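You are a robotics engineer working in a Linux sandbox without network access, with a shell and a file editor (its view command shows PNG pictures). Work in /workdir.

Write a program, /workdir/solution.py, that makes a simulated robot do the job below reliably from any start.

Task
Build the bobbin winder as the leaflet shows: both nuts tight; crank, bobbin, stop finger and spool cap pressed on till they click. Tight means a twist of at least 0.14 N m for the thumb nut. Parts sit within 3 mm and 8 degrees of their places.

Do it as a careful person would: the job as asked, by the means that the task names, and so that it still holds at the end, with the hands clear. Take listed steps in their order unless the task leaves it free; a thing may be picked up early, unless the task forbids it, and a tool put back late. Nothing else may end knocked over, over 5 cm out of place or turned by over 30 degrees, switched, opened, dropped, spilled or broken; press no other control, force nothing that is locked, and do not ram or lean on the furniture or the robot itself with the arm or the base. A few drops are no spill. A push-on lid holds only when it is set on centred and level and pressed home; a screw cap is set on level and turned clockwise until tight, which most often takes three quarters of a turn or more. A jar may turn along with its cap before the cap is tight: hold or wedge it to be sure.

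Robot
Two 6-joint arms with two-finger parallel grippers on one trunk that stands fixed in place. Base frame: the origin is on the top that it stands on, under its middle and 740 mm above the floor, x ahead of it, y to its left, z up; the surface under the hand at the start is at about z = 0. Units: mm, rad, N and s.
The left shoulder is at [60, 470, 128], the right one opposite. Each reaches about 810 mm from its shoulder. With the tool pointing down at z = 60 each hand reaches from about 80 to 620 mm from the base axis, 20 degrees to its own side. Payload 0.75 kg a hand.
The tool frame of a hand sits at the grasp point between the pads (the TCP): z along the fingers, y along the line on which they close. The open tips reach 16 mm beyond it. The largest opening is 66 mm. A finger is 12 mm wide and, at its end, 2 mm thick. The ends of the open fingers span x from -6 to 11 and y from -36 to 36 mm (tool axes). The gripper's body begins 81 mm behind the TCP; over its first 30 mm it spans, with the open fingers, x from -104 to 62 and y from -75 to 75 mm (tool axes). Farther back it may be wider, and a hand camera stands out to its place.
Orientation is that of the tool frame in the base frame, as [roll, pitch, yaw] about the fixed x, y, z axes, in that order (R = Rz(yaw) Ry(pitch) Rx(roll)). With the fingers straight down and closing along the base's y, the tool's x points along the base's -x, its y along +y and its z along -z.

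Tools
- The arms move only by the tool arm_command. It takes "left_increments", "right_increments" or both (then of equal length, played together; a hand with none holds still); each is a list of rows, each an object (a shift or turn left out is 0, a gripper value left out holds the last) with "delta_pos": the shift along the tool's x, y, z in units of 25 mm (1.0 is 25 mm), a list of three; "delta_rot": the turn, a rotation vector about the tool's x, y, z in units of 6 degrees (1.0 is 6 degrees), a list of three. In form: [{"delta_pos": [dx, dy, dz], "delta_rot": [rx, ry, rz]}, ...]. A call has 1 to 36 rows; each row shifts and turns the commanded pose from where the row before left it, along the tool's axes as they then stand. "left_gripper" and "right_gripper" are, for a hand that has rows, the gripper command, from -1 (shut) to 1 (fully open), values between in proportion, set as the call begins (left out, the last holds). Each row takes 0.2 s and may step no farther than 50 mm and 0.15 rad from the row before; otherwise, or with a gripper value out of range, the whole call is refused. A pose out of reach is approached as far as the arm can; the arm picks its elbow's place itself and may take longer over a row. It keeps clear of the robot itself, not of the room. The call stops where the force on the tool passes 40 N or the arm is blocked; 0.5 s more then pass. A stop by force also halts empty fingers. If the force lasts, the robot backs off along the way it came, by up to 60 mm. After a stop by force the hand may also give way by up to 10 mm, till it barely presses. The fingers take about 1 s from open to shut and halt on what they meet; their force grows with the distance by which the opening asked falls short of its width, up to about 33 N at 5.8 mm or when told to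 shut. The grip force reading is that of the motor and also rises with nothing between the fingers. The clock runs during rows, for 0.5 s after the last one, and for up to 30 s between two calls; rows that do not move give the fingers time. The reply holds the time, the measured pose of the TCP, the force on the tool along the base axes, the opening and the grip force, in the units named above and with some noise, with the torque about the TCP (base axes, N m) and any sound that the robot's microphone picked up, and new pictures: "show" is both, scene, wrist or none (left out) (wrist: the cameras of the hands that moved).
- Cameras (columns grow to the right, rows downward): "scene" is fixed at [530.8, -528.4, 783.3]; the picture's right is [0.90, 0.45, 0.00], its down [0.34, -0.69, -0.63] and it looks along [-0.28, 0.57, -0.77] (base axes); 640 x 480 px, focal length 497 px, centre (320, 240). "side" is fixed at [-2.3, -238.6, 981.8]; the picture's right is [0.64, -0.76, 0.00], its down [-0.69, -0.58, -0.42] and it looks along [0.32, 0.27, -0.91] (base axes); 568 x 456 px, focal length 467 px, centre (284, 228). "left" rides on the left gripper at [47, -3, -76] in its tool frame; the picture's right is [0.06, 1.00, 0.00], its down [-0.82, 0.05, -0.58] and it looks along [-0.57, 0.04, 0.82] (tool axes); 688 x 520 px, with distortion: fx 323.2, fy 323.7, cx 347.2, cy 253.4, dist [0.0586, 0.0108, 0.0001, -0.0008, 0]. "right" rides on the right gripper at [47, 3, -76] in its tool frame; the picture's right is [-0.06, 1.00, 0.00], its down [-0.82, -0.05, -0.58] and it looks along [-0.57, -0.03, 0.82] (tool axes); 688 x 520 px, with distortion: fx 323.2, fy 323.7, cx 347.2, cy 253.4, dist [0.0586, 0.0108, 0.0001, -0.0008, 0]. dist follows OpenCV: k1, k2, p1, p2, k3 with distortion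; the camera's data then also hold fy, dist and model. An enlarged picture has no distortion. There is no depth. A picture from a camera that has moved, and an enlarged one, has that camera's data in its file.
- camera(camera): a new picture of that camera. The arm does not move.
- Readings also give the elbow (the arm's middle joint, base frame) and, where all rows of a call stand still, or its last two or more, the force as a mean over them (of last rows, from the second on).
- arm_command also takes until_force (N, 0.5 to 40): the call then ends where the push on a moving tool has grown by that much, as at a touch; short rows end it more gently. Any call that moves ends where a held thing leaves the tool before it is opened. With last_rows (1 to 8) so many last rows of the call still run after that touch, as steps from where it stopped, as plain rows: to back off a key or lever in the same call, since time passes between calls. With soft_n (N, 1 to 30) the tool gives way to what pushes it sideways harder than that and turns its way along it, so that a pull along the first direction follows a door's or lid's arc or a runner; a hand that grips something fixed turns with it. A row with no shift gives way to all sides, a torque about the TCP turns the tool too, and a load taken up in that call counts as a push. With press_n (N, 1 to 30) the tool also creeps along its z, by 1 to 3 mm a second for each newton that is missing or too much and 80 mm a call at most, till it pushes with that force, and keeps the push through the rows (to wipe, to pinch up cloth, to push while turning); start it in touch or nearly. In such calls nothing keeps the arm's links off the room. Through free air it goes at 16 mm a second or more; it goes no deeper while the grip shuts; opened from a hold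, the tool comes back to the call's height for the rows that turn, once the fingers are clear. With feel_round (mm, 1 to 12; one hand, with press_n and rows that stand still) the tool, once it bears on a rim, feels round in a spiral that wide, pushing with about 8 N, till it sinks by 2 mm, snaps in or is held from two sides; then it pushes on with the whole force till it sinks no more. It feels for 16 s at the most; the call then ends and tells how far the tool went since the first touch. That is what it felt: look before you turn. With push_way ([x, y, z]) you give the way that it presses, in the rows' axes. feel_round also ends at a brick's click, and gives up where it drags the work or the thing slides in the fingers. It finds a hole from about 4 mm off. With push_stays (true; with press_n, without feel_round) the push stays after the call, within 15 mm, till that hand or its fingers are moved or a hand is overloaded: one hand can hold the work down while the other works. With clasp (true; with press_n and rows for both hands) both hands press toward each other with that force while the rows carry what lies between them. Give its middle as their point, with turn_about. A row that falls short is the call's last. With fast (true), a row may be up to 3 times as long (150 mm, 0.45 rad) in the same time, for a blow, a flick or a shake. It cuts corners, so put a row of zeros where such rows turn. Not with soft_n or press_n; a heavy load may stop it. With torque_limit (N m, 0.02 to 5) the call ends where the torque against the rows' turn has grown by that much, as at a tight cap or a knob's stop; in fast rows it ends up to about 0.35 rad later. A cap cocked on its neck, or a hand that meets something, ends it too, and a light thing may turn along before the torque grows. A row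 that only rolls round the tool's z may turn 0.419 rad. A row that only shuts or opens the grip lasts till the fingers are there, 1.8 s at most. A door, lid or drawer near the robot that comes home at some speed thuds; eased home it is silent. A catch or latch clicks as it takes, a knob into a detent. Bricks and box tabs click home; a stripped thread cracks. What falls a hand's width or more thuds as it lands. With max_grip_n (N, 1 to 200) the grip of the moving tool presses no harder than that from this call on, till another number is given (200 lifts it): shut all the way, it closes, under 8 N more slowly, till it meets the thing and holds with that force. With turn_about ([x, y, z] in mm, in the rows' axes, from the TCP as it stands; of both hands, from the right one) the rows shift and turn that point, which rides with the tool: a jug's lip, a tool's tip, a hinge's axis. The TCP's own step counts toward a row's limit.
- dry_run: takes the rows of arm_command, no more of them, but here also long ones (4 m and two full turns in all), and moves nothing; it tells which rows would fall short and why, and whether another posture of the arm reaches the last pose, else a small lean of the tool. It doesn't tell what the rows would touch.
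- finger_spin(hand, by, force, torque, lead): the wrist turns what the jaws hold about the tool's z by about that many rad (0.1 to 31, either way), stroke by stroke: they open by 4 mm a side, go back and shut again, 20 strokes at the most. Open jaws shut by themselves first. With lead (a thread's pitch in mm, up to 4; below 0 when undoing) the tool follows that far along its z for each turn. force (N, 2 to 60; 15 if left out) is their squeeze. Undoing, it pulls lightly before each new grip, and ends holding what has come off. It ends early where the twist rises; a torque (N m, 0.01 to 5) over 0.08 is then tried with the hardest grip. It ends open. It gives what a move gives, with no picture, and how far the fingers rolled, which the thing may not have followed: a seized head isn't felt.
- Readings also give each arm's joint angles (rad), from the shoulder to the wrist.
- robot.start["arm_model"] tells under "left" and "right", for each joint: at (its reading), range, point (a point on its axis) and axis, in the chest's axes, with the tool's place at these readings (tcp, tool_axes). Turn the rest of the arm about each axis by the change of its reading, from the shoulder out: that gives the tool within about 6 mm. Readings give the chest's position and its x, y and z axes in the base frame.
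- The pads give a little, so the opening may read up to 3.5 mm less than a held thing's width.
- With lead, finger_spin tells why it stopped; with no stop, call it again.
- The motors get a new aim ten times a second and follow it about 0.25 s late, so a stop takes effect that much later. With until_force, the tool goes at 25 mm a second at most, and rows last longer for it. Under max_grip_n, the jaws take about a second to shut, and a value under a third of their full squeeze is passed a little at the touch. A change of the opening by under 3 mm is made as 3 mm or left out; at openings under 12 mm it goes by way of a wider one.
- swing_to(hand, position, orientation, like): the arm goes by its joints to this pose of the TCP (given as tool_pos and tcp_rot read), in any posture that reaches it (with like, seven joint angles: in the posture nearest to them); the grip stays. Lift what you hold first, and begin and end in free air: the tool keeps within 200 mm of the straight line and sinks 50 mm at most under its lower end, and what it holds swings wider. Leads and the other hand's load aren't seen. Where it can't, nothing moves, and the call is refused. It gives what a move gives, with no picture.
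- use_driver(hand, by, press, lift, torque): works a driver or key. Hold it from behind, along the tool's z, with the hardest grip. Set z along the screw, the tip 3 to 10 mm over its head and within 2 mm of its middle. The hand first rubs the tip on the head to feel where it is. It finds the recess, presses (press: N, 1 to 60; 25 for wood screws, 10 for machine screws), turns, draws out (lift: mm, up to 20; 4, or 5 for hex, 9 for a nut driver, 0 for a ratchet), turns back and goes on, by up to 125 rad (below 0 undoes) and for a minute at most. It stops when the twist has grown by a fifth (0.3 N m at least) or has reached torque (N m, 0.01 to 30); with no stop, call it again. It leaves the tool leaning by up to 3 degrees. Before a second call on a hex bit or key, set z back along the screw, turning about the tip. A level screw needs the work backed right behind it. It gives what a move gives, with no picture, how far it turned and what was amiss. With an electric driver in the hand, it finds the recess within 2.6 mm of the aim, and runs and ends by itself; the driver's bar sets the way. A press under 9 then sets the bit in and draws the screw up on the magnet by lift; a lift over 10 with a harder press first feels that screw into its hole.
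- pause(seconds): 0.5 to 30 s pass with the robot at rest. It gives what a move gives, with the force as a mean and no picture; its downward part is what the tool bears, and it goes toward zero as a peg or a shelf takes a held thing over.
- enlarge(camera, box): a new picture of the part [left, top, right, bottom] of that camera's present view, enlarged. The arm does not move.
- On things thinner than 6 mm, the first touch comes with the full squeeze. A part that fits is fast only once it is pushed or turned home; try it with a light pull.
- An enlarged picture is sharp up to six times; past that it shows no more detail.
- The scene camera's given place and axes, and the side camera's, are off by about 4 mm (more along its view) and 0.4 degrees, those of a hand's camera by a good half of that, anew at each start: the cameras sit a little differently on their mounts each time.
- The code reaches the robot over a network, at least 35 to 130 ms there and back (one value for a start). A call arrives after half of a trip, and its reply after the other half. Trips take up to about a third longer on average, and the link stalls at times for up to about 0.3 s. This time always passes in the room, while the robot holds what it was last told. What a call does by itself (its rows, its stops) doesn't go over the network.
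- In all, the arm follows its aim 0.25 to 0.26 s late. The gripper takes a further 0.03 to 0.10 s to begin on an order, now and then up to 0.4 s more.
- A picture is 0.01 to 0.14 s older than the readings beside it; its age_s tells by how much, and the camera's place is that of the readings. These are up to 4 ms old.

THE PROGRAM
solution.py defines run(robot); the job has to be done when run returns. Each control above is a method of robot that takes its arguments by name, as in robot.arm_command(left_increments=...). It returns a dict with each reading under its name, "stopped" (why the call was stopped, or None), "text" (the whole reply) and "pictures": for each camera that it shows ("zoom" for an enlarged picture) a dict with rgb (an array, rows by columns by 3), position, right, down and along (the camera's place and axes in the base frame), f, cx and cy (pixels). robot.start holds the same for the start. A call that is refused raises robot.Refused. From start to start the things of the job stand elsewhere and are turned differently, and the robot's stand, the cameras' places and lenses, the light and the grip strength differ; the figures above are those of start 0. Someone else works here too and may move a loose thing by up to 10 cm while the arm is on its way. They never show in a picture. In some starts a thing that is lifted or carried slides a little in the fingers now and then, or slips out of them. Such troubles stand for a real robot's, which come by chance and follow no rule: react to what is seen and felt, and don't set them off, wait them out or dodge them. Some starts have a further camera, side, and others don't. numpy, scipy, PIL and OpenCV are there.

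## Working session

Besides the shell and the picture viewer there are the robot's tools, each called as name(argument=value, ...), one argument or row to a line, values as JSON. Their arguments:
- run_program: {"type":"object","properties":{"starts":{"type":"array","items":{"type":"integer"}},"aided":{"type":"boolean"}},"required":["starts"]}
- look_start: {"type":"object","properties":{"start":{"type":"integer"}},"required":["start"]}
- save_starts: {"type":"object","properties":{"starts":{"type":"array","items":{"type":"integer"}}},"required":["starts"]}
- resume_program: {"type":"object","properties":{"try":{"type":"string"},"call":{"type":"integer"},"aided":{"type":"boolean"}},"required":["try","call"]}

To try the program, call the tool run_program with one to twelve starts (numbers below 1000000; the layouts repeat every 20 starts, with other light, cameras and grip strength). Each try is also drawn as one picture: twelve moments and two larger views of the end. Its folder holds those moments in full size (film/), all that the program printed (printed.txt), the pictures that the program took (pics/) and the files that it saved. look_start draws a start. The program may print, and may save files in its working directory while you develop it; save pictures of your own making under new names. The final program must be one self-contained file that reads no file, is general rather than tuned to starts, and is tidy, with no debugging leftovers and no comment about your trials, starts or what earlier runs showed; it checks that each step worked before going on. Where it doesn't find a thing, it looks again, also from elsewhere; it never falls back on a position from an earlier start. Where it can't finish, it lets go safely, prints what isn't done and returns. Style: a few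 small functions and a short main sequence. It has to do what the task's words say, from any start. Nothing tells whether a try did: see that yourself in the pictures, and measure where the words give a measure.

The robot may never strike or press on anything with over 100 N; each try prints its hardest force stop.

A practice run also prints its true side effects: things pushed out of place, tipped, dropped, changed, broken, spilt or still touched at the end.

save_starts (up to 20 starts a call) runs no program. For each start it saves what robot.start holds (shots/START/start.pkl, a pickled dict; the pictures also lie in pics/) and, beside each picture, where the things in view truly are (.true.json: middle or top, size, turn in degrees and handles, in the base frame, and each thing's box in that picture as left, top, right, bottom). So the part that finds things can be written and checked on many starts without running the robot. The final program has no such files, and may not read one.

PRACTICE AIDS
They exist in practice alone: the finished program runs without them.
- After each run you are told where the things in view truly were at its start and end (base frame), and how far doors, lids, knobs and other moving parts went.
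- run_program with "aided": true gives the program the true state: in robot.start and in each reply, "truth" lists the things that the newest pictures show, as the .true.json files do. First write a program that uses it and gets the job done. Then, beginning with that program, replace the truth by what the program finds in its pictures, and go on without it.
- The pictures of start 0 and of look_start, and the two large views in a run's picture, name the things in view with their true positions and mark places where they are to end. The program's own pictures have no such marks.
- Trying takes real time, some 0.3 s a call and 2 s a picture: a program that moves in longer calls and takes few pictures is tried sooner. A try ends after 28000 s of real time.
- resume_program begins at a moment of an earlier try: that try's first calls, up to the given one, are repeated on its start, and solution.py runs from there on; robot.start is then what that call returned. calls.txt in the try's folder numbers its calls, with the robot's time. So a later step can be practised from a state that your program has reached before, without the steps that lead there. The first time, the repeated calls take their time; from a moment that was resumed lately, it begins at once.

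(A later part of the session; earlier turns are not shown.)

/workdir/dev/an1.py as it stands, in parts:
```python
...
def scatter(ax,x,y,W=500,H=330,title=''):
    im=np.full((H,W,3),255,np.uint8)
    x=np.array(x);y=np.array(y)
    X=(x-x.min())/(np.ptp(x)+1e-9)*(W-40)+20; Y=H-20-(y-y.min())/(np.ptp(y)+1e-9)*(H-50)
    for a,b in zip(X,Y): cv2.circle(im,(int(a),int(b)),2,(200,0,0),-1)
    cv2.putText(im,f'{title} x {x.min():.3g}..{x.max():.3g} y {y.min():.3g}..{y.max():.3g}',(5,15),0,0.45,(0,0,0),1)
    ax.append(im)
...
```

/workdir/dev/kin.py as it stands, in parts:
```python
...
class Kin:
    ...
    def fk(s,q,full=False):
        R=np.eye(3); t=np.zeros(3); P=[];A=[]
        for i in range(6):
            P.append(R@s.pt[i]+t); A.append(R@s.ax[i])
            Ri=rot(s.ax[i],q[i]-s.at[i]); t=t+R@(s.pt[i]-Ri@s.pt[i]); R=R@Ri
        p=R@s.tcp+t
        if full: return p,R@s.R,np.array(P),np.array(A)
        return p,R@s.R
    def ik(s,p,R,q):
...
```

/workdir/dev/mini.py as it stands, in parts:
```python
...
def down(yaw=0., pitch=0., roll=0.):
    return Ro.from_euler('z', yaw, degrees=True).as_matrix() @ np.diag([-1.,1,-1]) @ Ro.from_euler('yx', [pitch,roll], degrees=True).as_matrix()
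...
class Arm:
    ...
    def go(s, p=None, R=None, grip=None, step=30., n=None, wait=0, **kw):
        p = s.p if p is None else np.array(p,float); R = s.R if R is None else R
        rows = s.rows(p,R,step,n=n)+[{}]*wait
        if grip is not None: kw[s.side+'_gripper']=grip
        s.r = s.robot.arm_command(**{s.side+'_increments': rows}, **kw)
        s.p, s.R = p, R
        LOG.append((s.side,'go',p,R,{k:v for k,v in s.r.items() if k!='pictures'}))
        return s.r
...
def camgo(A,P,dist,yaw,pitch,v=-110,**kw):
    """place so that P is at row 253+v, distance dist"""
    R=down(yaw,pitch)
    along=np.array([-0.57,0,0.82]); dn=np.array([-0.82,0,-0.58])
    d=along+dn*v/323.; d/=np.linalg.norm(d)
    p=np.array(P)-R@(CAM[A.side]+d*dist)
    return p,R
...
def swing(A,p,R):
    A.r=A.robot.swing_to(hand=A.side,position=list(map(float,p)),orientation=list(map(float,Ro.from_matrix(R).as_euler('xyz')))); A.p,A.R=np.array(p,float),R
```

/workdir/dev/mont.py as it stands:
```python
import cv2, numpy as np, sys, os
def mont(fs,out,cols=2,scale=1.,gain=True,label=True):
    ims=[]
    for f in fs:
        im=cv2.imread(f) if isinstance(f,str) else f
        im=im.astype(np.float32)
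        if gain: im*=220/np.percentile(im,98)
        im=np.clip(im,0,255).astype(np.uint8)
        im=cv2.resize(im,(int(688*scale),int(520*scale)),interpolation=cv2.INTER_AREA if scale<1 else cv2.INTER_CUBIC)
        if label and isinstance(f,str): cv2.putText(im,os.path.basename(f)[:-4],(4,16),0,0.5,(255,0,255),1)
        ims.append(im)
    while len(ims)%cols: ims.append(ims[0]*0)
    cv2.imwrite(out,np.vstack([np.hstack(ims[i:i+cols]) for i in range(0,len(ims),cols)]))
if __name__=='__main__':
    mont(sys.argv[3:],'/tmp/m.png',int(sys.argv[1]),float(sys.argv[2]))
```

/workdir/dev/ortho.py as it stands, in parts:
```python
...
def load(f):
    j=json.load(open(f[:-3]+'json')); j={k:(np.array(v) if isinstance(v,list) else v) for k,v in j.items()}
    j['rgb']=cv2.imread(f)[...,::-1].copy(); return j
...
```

View /tmp/m.png

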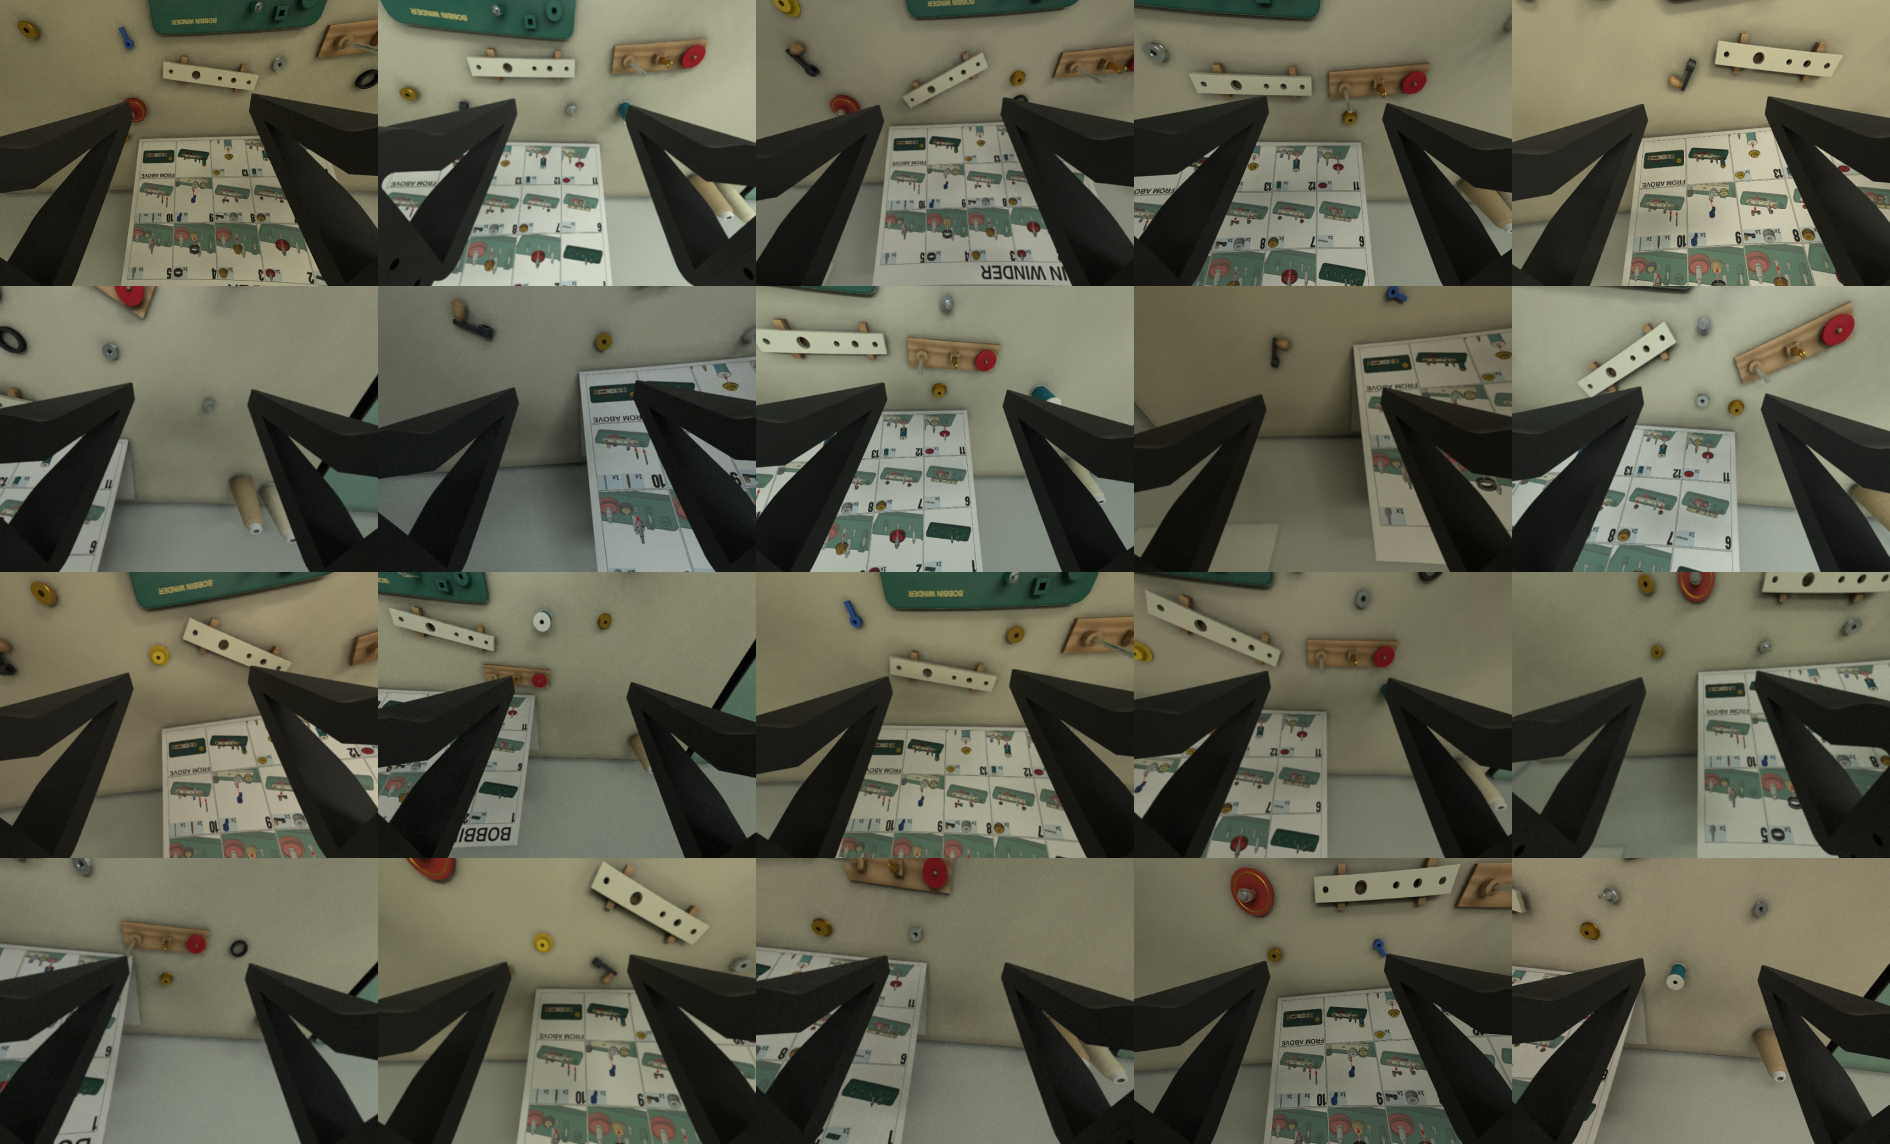

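```bash
cd /workdir; cat > solution.py <<'E'
import sys; sys.path.insert(0,'/workdir/dev')
from mini import *
from kin import *
def run(robot):
    rng=np.random.default_rng(int(robot.start['left_tool_pos'][0]*10))
    A={s:Arm(robot,s) for s in('left','right')}
    out=[]; steps=[]
    def park(a): swing(a,[250,380 if a.side=='left' else -380,230],down())
    for a in A.values(): park(a)
    B=np.array([235,-20,16.])
    for side,a in A.items():
        K=Kin(robot.start,side); sg=1 if side=='left' else -1; S=np.array([60,470*sg])
        n=0; q=np.array(a.r[side+'_joint angles'])[J]
        while n<32:
            if n%2:
                p=np.array([rng.uniform(150,380),sg*rng.uniform(-60,330),rng.uniform(130,220)])
                d=B-p; yaw=np.degrees(np.arctan2(d[1],d[0]))+rng.uniform(-15,15); 
                el=np.degrees(np.arctan2(np.hypot(*d[:2])+47,p[2]+76-16))
                pitch=np.clip(15-el,-30,20); R=down(yaw,pitch)
                if abs(yaw)>125: continue
            else:
                yaw=rng.uniform(-100,100); p,R=camgo(a,B,rng.uniform(200,300),yaw,rng.uniform(-20,25),v=-130)
                R=R@Ro.from_euler('x',rng.uniform(-10,10),degrees=True).as_matrix()
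                if p[2]<125 or p[0]<140: continue
            q2=K.ik(p,R,q); p2,R2=K.fk(q2)
            if np.linalg.norm(p2-p)>.1 or (q2<K.lim[:,0]+.15).any() or (q2>K.lim[:,1]-.15).any() or q2[2]<.45 or q2[1]<-.6 or q2[4]<.4 or abs(q2[3])>1.2 or abs(q2[5]-q[5])>3: continue
            # joint-space path
            m=int(max(np.abs(q2-q).max()/.1,np.linalg.norm(p-a.p)/30))+1
            if m>32: continue
            rows=[]; 
            for k in range(1,m+1):
                pk,Rk=K.fk(q+(q2-q)*k/m); rows+=a.rows(pk,Rk,n=1); a.p,a.R=pk,Rk
            try: a.r=robot.arm_command(**{side+'_increments':rows+[{}]*2,side+'_gripper':[1,1,1,0.3,1,-0.5,1,-1][n%8]},show='wrist')
            except robot.Refused as e:
                print('refused',e); swing(a,p,R); q=q2; continue
            if a.r['stopped']: print(a.r['stopped']); swing(a,p,R)
            out.append(dict(side=side,q0=q,qc=q2,r=a.r)); q=q2; n+=1
        swing(a,[220,sg*20,130],down()); q=K.ik(a.p,a.R,np.array(a.r[side+'_joint angles'])[J])
        if side=='right':
          for j,st in enumerate([1.5,5,3,1.5,2,2]):
            for d in [1]*7+[-1]*14+[1]*7:
                q=q+np.eye(6)[j]*d*st/1000; a.go(*K.fk(q)); steps.append(dict(side=side,j=j,qc=q,r=a.r))
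        park(a)
    pickle.dump(dict(start=robot.start,out=out,steps=steps),open('cal.pkl','wb'))
E
```

```text
(no output)
```

run_program(
  starts=[0,5,10],
)

```text
start 0: the program ran to its end; ended at 436 s after 238 calls; force stops 0; side effects: none; picture: runs/010_start0/film.png
truly, at the start (base frame, mm): drive wheel middle [409.0, -213.0, 24.0], turned -56.0 degrees; idler hub middle [338.0, 364.0, 7.0], turned 83.0 degrees; rubber tyre middle [362.0, 229.0, 5.0], turned -157.0 degrees; spindle middle [430.0, 352.0, 23.0], turned 24.0 degrees; bridge plate middle [338.0, -53.0, 16.0], turned -100.0 degrees; spool pin middle [296.0, 150.0, 49.0], turned -89.0 degrees; felt pad middle [294.0, 254.0, 20.0], turned -89.0 degrees; thread spool middle [203.0, 394.0, 26.0], turned -97.0 degrees; thread guide middle [295.0, 202.0, 32.0], turned -89.0 degrees; thumb nut middle [481.0, -251.0, 7.0], turned 100.0 degrees; thumb nut middle [266.0, -340.0, 7.0], turned 145.0 degrees; crank middle [185.0, -277.0, 8.0], turned 6.0 degrees; bobbin middle [325.0, 68.0, 6.0], turned 76.0 degrees; stop finger middle [277.0, -193.0, 6.0], turned -72.0 degrees; spool cap middle [59.0, -181.0, 6.0], turned -130.0 degrees; pin rest middle [295.0, 202.0, 13.0], turned -89.0 degrees
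truly, at the end (base frame, mm): drive wheel middle [409.0, -213.0, 24.0], turned -56.0 degrees; idler hub middle [338.0, 364.0, 7.0], turned 83.0 degrees; rubber tyre middle [362.0, 229.0, 5.0], turned -157.0 degrees; spindle middle [430.0, 352.0, 23.0], turned 24.0 degrees; bridge plate middle [338.0, -53.0, 16.0], turned -100.0 degrees; spool pin middle [296.0, 150.0, 49.0], turned -89.0 degrees; felt pad middle [294.0, 254.0, 20.0], turned -89.0 degrees; thread spool middle [203.0, 394.0, 26.0], turned -97.0 degrees; thread guide middle [295.0, 202.0, 32.0], turned -89.0 degrees; thumb nut middle [481.0, -251.0, 7.0], turned 100.0 degrees; thumb nut middle [266.0, -340.0, 7.0], turned 145.0 degrees; crank middle [185.0, -277.0, 8.0], turned 6.0 degrees; bobbin middle [325.0, 68.0, 6.0], turned 76.0 degrees; stop finger middle [277.0, -193.0, 6.0], turned -72.0 degrees; spool cap middle [59.0, -181.0, 6.0], turned -130.0 degrees; pin rest middle [295.0, 202.0, 13.0], turned -89.0 degrees

start 5: the program ran to its end; ended at 429 s after 238 calls; force stops 0; side effects: none; picture: runs/010_start5/film.png
truly, at the start (base frame, mm): drive wheel middle [154.0, -146.0, 24.0], turned -42.0 degrees; idler hub middle [109.0, 216.0, 7.0], turned -63.0 degrees; rubber tyre middle [366.0, 39.0, 5.0], turned -74.0 degrees; spindle middle [447.0, 327.0, 23.0], turned -20.0 degrees; bridge plate middle [451.0, -51.0, 16.0], turned -102.0 degrees; spool pin middle [246.0, 121.0, 49.0], turned -118.0 degrees; felt pad middle [295.0, 213.0, 20.0], turned -118.0 degrees; thread spool middle [252.0, 341.0, 26.0], turned -132.0 degrees; thread guide middle [270.0, 167.0, 32.0], turned -118.0 degrees; thumb nut middle [371.0, -157.0, 7.0], turned 141.0 degrees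; thumb nut middle [351.0, -269.0, 7.0], turned -50.0 degrees; crank middle [414.0, -374.0, 8.0], turned 126.0 degrees; bobbin middle [369.0, 171.0, 6.0], turned -102.0 degrees; stop finger middle [152.0, -353.0, 6.0], turned -44.0 degrees; spool cap middle [209.0, -272.0, 6.0], turned 122.0 degrees; winder base middle [270.0, -70.0, 29.0], turned -90.0 degrees
truly, at the end (base frame, mm): drive wheel middle [154.0, -146.0, 24.0], turned -42.0 degrees; idler hub middle [109.0, 216.0, 7.0], turned -63.0 degrees; rubber tyre middle [366.0, 39.0, 5.0], turned -74.0 degrees; spindle middle [447.0, 327.0, 23.0], turned -20.0 degrees; bridge plate middle [451.0, -51.0, 16.0], turned -102.0 degrees; spool pin middle [246.0, 121.0, 49.0], turned -118.0 degrees; felt pad middle [295.0, 213.0, 20.0], turned -118.0 degrees; thread spool middle [252.0, 341.0, 26.0], turned -132.0 degrees; thread guide middle [270.0, 167.0, 32.0], turned -118.0 degrees; thumb nut middle [371.0, -157.0, 7.0], turned 141.0 degrees; thumb nut middle [351.0, -269.0, 7.0], turned -50.0 degrees; crank middle [414.0, -374.0, 8.0], turned 126.0 degrees; bobbin middle [369.0, 171.0, 6.0], turned -102.0 degrees; stop finger middle [152.0, -353.0, 6.0], turned -44.0 degrees; spool cap middle [209.0, -272.0, 6.0], turned 122.0 degrees; pin rest middle [270.0, 167.0, 13.0], turned -118.0 degrees

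start 10: the program ran to its end; ended at 431 s after 238 calls; force stops 0; side effects: none; picture: runs/010_start10/film.png
truly, at the start (base frame, mm): drive wheel middle [138.0, -222.0, 24.0], turned 34.0 degrees; idler hub middle [253.0, 251.0, 7.0], turned 134.0 degrees; rubber tyre middle [352.0, 408.0, 5.0], turned 61.0 degrees; spindle middle [332.0, 333.0, 23.0], turned -73.0 degrees; bridge plate middle [393.0, 38.0, 16.0], turned -120.0 degrees; spool pin middle [423.0, 236.0, 49.0], turned -80.0 degrees; felt pad middle [406.0, 339.0, 20.0], turned -80.0 degrees; thread spool middle [103.0, 247.0, 26.0], turned -2.0 degrees; thread guide middle [414.0, 288.0, 32.0], turned -80.0 degrees; thumb nut middle [273.0, -317.0, 7.0], turned -127.0 degrees; thumb nut middle [293.0, -208.0, 7.0], turned 41.0 degrees; crank middle [363.0, -311.0, 8.0], turned 177.0 degrees; bobbin middle [184.0, 231.0, 6.0], turned 57.0 degrees; stop finger middle [143.0, -123.0, 6.0], turned 105.0 degrees; spool cap middle [387.0, -85.0, 6.0], turned 35.0 degrees; bridge rest middle [393.0, 39.0, 6.0], turned -120.0 degrees
truly, at the end (base frame, mm): drive wheel middle [138.0, -222.0, 24.0], turned 34.0 degrees; idler hub middle [253.0, 251.0, 7.0], turned 134.0 degrees; rubber tyre middle [352.0, 408.0, 5.0], turned 61.0 degrees; spindle middle [332.0, 333.0, 23.0], turned -73.0 degrees; bridge plate middle [393.0, 38.0, 16.0], turned -120.0 degrees; spool pin middle [423.0, 236.0, 49.0], turned -80.0 degrees; felt pad middle [406.0, 339.0, 20.0], turned -80.0 degrees; thread spool middle [103.0, 247.0, 26.0], turned -2.0 degrees; thread guide middle [414.0, 288.0, 32.0], turned -80.0 degrees; thumb nut middle [273.0, -317.0, 7.0], turned -127.0 degrees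; thumb nut middle [293.0, -208.0, 7.0], turned 41.0 degrees; crank middle [363.0, -311.0, 8.0], turned 177.0 degrees; bobbin middle [184.0, 231.0, 6.0], turned 57.0 degrees; stop finger middle [143.0, -123.0, 6.0], turned 105.0 degrees; spool cap middle [387.0, -85.0, 6.0], turned 35.0 degrees; pin rest middle [414.0, 288.0, 13.0], turned -80.0 degrees
```

```bash
cd /workdir; ls runs; du -sh runs; df -h /workdir | tail -1
```

```text
002_start0
003_start0
004_start0
005_start0
006_start0
007_start0
008_start0
009_start0
010_start0
010_start10
010_start5
503M	runs
/dev/vda        252G  2.0G   80G   3% /
```

```bash
cd /workdir; cat > dev/an2.py <<'E'
import sys,pickle,glob
from kin import *
from an1 import scatter
import cv2
np.set_printoptions(precision=1, suppress=True, linewidth=220)
ax=[]
for run in ['010_start0','010_start5','010_start10']:
    D=pickle.load(open(f'runs/{run}/cal.pkl','rb'))
    def qm(K,side,r): return K.ik(np.array(r[side+'_tool_pos']),Ro.from_euler('xyz',r[side+'_tcp_rot']).as_matrix(),np.array(r[side+'_joint angles'])[J])
    K=Kin(D['start'],'right')
    if run!='010_start10':
      for j in range(6):
        S=[s for s in D['steps'] if s['j']==j]
        Q=np.array([qm(K,'right',s['r']) for s in S])
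        print(run,j,'dq',' '.join(f'{1000*(a[j]-s["qc"][j]):.0f}' for a,s in zip(Q,S)),'|mv',' '.join(f'{x:.1f}' for x in 1000*np.diff(Q[:,j])[8:20]))
    for side in('left','right'):
        K=Kin(D['start'],side); S=[s for s in D['out'] if s['side']==side]
        Q=np.array([qm(K,side,s['r']) for s in S]); dq=1000*(Q-[s['qc'] for s in S]); dr=np.array([s['qc']-s['q0'] for s in S])
        r=np.array([np.hypot(*(K.fk(q)[0][:2]-K.pt[0][:2])) for q in Q])
        print(side,' | '.join(f'{dq[dr[:,j]>.06,j].mean():.1f}±{dq[dr[:,j]>.06,j].std():.1f} {dq[dr[:,j]<-.06,j].mean():.1f}±{dq[dr[:,j]<-.06,j].std():.1f}' for j in range(6)))
        if side=='right':
            for j in (1,2): scatter(ax,r,dq[:,j],title=f'J{j+1}')
cv2.imwrite('/tmp/m.png',np.vstack([np.hstack(ax[0::2]),np.hstack(ax[1::2])]))
E
python3 dev/an2.py
```

```text
010_start0 0 dq -2 -2 -3 -4 -3 -3 -3 -1 0 2 2 2 3 3 3 2 3 3 3 2 2 0 -1 -3 -3 -4 -5 -5 |mv 0.1 -1.2 -1.8 -0.8 -1.6 -1.3 -1.9 -1.1 -1.4 -1.6 -1.9 -1.9
010_start0 1 dq 4 7 3 5 0 4 -1 5 10 16 20 25 30 36 41 44 45 49 49 45 51 44 37 34 28 23 18 13 |mv 0.3 -0.9 0.6 -0.1 0.7 -0.4 -1.3 -4.6 -0.3 -5.4 -9.2 0.8
010_start0 2 dq 4 1 2 -0 2 -0 6 9 9 10 8 8 11 8 10 9 11 7 10 8 12 8 6 6 2 0 2 -0 |mv -1.3 -4.9 -3.4 -0.1 -6.4 -0.8 -3.5 -0.8 -7.2 -0.1 -5.4 1.2
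010_start0 3 dq -5 -2 -3 1 -1 -2 -4 -3 -1 0 4 2 4 5 7 7 5 7 6 7 5 2 1 -1 -2 -4 -5 -2 |mv 0.0 1.9 -2.9 -0.0 0.0 0.0 -0.7 -3.8 -0.0 -2.6 0.0 -3.5
010_start0 4 dq -2 1 -2 -4 -4 -7 -3 -1 2 1 2 5 7 7 1 3 5 8 8 10 -1 -3 -5 -0 -2 -4 -4 -2 |mv -2.9 -0.5 0.5 0.2 -2.1 -8.0 0.0 0.3 0.5 -2.0 0.2 -13.0
010_start0 5 dq -0 -2 -1 -3 -6 -8 -3 -1 2 4 5 0 2 5 6 1 3 5 7 4 6 3 1 0 -1 -0 -3 -5 |mv 0.0 -0.2 -6.9 -0.1 0.2 -0.1 -7.1 -0.2 0.1 0.0 -4.9 -0.1
left -1.6±1.4 4.1±2.3 | 6.3±5.4 37.1±6.8 | -3.0±2.6 10.9±9.0 | -3.0±2.7 3.7±2.7 | -3.5±4.8 3.7±3.0 | -2.6±3.2 3.4±4.4
right -1.4±1.0 6.0±1.3 | 3.9±3.0 29.2±6.3 | -1.0±2.0 14.2±5.0 | -6.1±2.6 1.5±2.4 | -4.6±4.2 2.4±2.0 | -1.3±2.1 7.6±2.9
010_start5 0 dq -2 -4 -4 -4 -4 -5 -5 -4 -2 -1 1 1 2 2 3 4 4 4 4 3 2 1 -1 -2 -4 -3 -2 -1 |mv -0.1 0.1 -1.9 -0.4 -0.8 -0.5 -1.5 -0.9 -1.5 -1.6 -2.9 -1.7
010_start5 1 dq 4 4 3 1 -0 2 -2 4 11 15 20 25 30 35 41 44 49 44 49 47 47 41 35 30 25 20 15 10 |mv -0.5 -0.2 0.0 0.4 -0.3 0.6 -2.0 -0.2 -10.0 0.4 -7.1 -5.3
010_start5 2 dq 3 3 0 3 4 1 4 7 9 5 8 8 7 12 14 9 6 3 8 10 6 2 -1 1 -1 -1 1 -1 |mv -7.1 -0.5 -2.5 -4.1 1.9 -1.2 -8.0 -6.0 -6.0 2.2 -0.6 -7.5
010_start5 3 dq -2 -4 -4 -5 -7 -1 -3 -2 -0 1 3 4 5 -0 2 3 4 5 7 8 -1 -2 -4 -5 -4 -6 -7 -1 |mv 0.0 -0.0 -0.0 -0.3 -7.4 0.6 0.0 -0.9 0.0 -0.0 0.0 -10.6
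010_start5 4 dq -1 -3 -5 -1 -2 -4 -6 -5 -3 -1 1 4 1 3 5 5 8 2 4 6 -1 -3 -6 -9 -9 -3 -5 -7 |mv 0.0 0.1 0.5 -4.9 -0.3 0.0 -2.0 1.1 -8.1 0.2 0.3 -8.9
010_start5 5 dq -1 -3 -6 1 -1 -3 -5 -1 -1 1 3 2 4 6 8 6 8 10 9 11 9 7 5 3 2 -0 -2 -4 |mv 0.0 0.0 -3.0 -0.0 0.0 0.0 -4.0 0.4 0.0 -3.3 -0.0 -3.8
left -3.3±1.8 2.8±2.0 | 5.0±3.4 29.1±5.5 | -0.5±2.4 14.6±6.1 | -5.3±3.0 1.6±4.0 | -5.0±4.0 4.8±2.7 | -4.2±3.4 6.4±2.8
right -1.7±1.3 5.6±1.7 | 3.3±2.6 31.4±4.3 | -3.2±2.9 12.0±3.9 | -7.2±3.3 2.0±3.0 | -0.7±3.5 6.4±3.2 | -3.4±2.5 9.2±5.1
left -3.3±1.2 2.9±1.5 | 6.8±4.9 36.0±7.9 | -3.7±3.0 7.7±9.7 | -4.9±2.5 1.6±3.1 | -1.1±6.0 5.6±2.9 | -2.4±1.8 4.4±3.2
right -3.4±1.6 3.9±2.8 | 6.6±3.4 35.3±9.0 | -6.1±2.1 9.5±6.0 | -4.7±4.0 3.5±3.3 | -0.4±4.2 7.7±2.5 | -2.2±3.2 5.0±5.7
```

View /tmp/m.png

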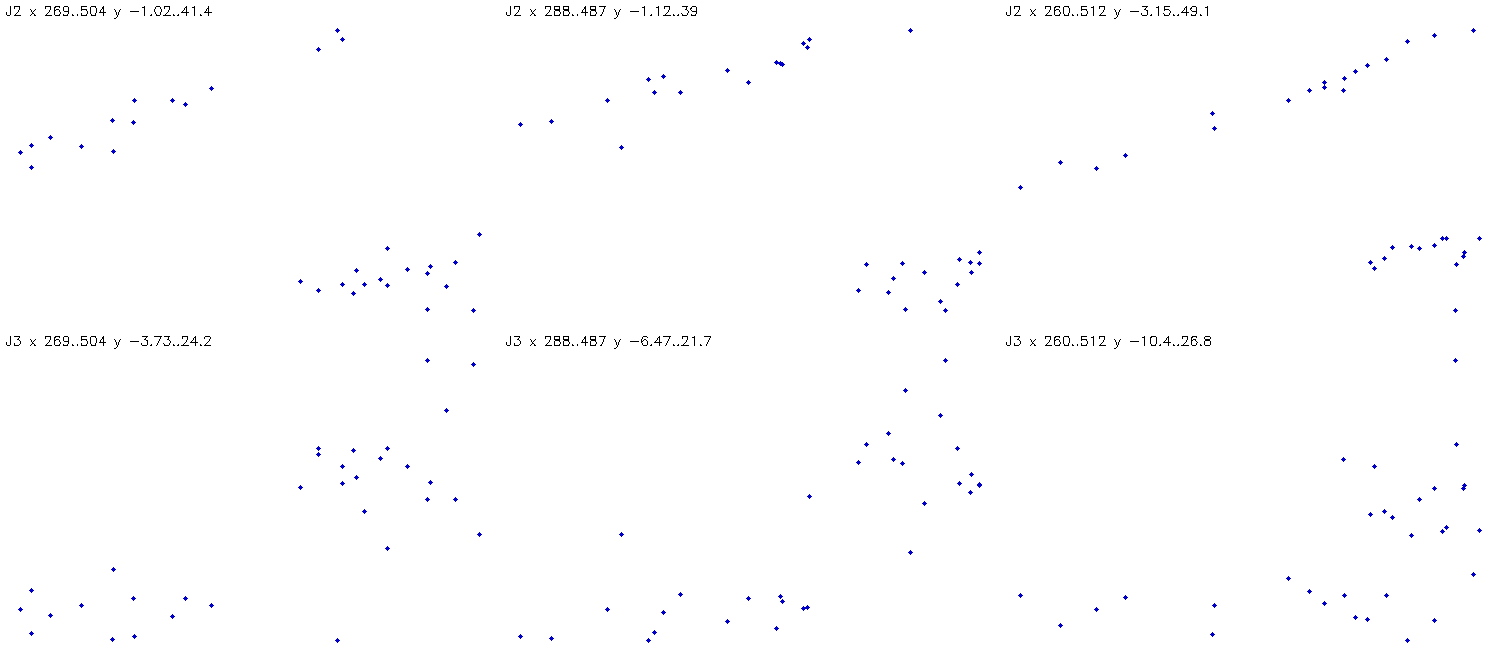

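```bash
cd /workdir
python3 - <<'E'
import pickle,sys,cv2,numpy as np; sys.path.insert(0,'dev')
from mont import mont
D=pickle.load(open('runs/010_start0/cal.pkl','rb'))
S=[s for s in D['out'] if s['side']=='right']
ims=[]
for i in (0,3,5,7):
    print(S[i]['r']['right_width']); im=(255*(S[i]['r']['pictures']['right']['rgb'][...,::-1]/255.)**.55).astype(np.uint8).copy()
    for x in range(0,688,50): cv2.line(im,(x,0),(x,8),(255,0,255)); cv2.putText(im,str(x),(x-10,18),0,.35,(255,0,255))
    for y in range(0,520,50): cv2.line(im,(0,y),(8,y),(255,0,255)); cv2.putText(im,str(y),(10,y+4),0,.35,(255,0,255))
    ims.append(im)
mont(ims,'/tmp/m.png',2,1.25)
E
```

```text
65.9
42.9
17.0
0.0
```

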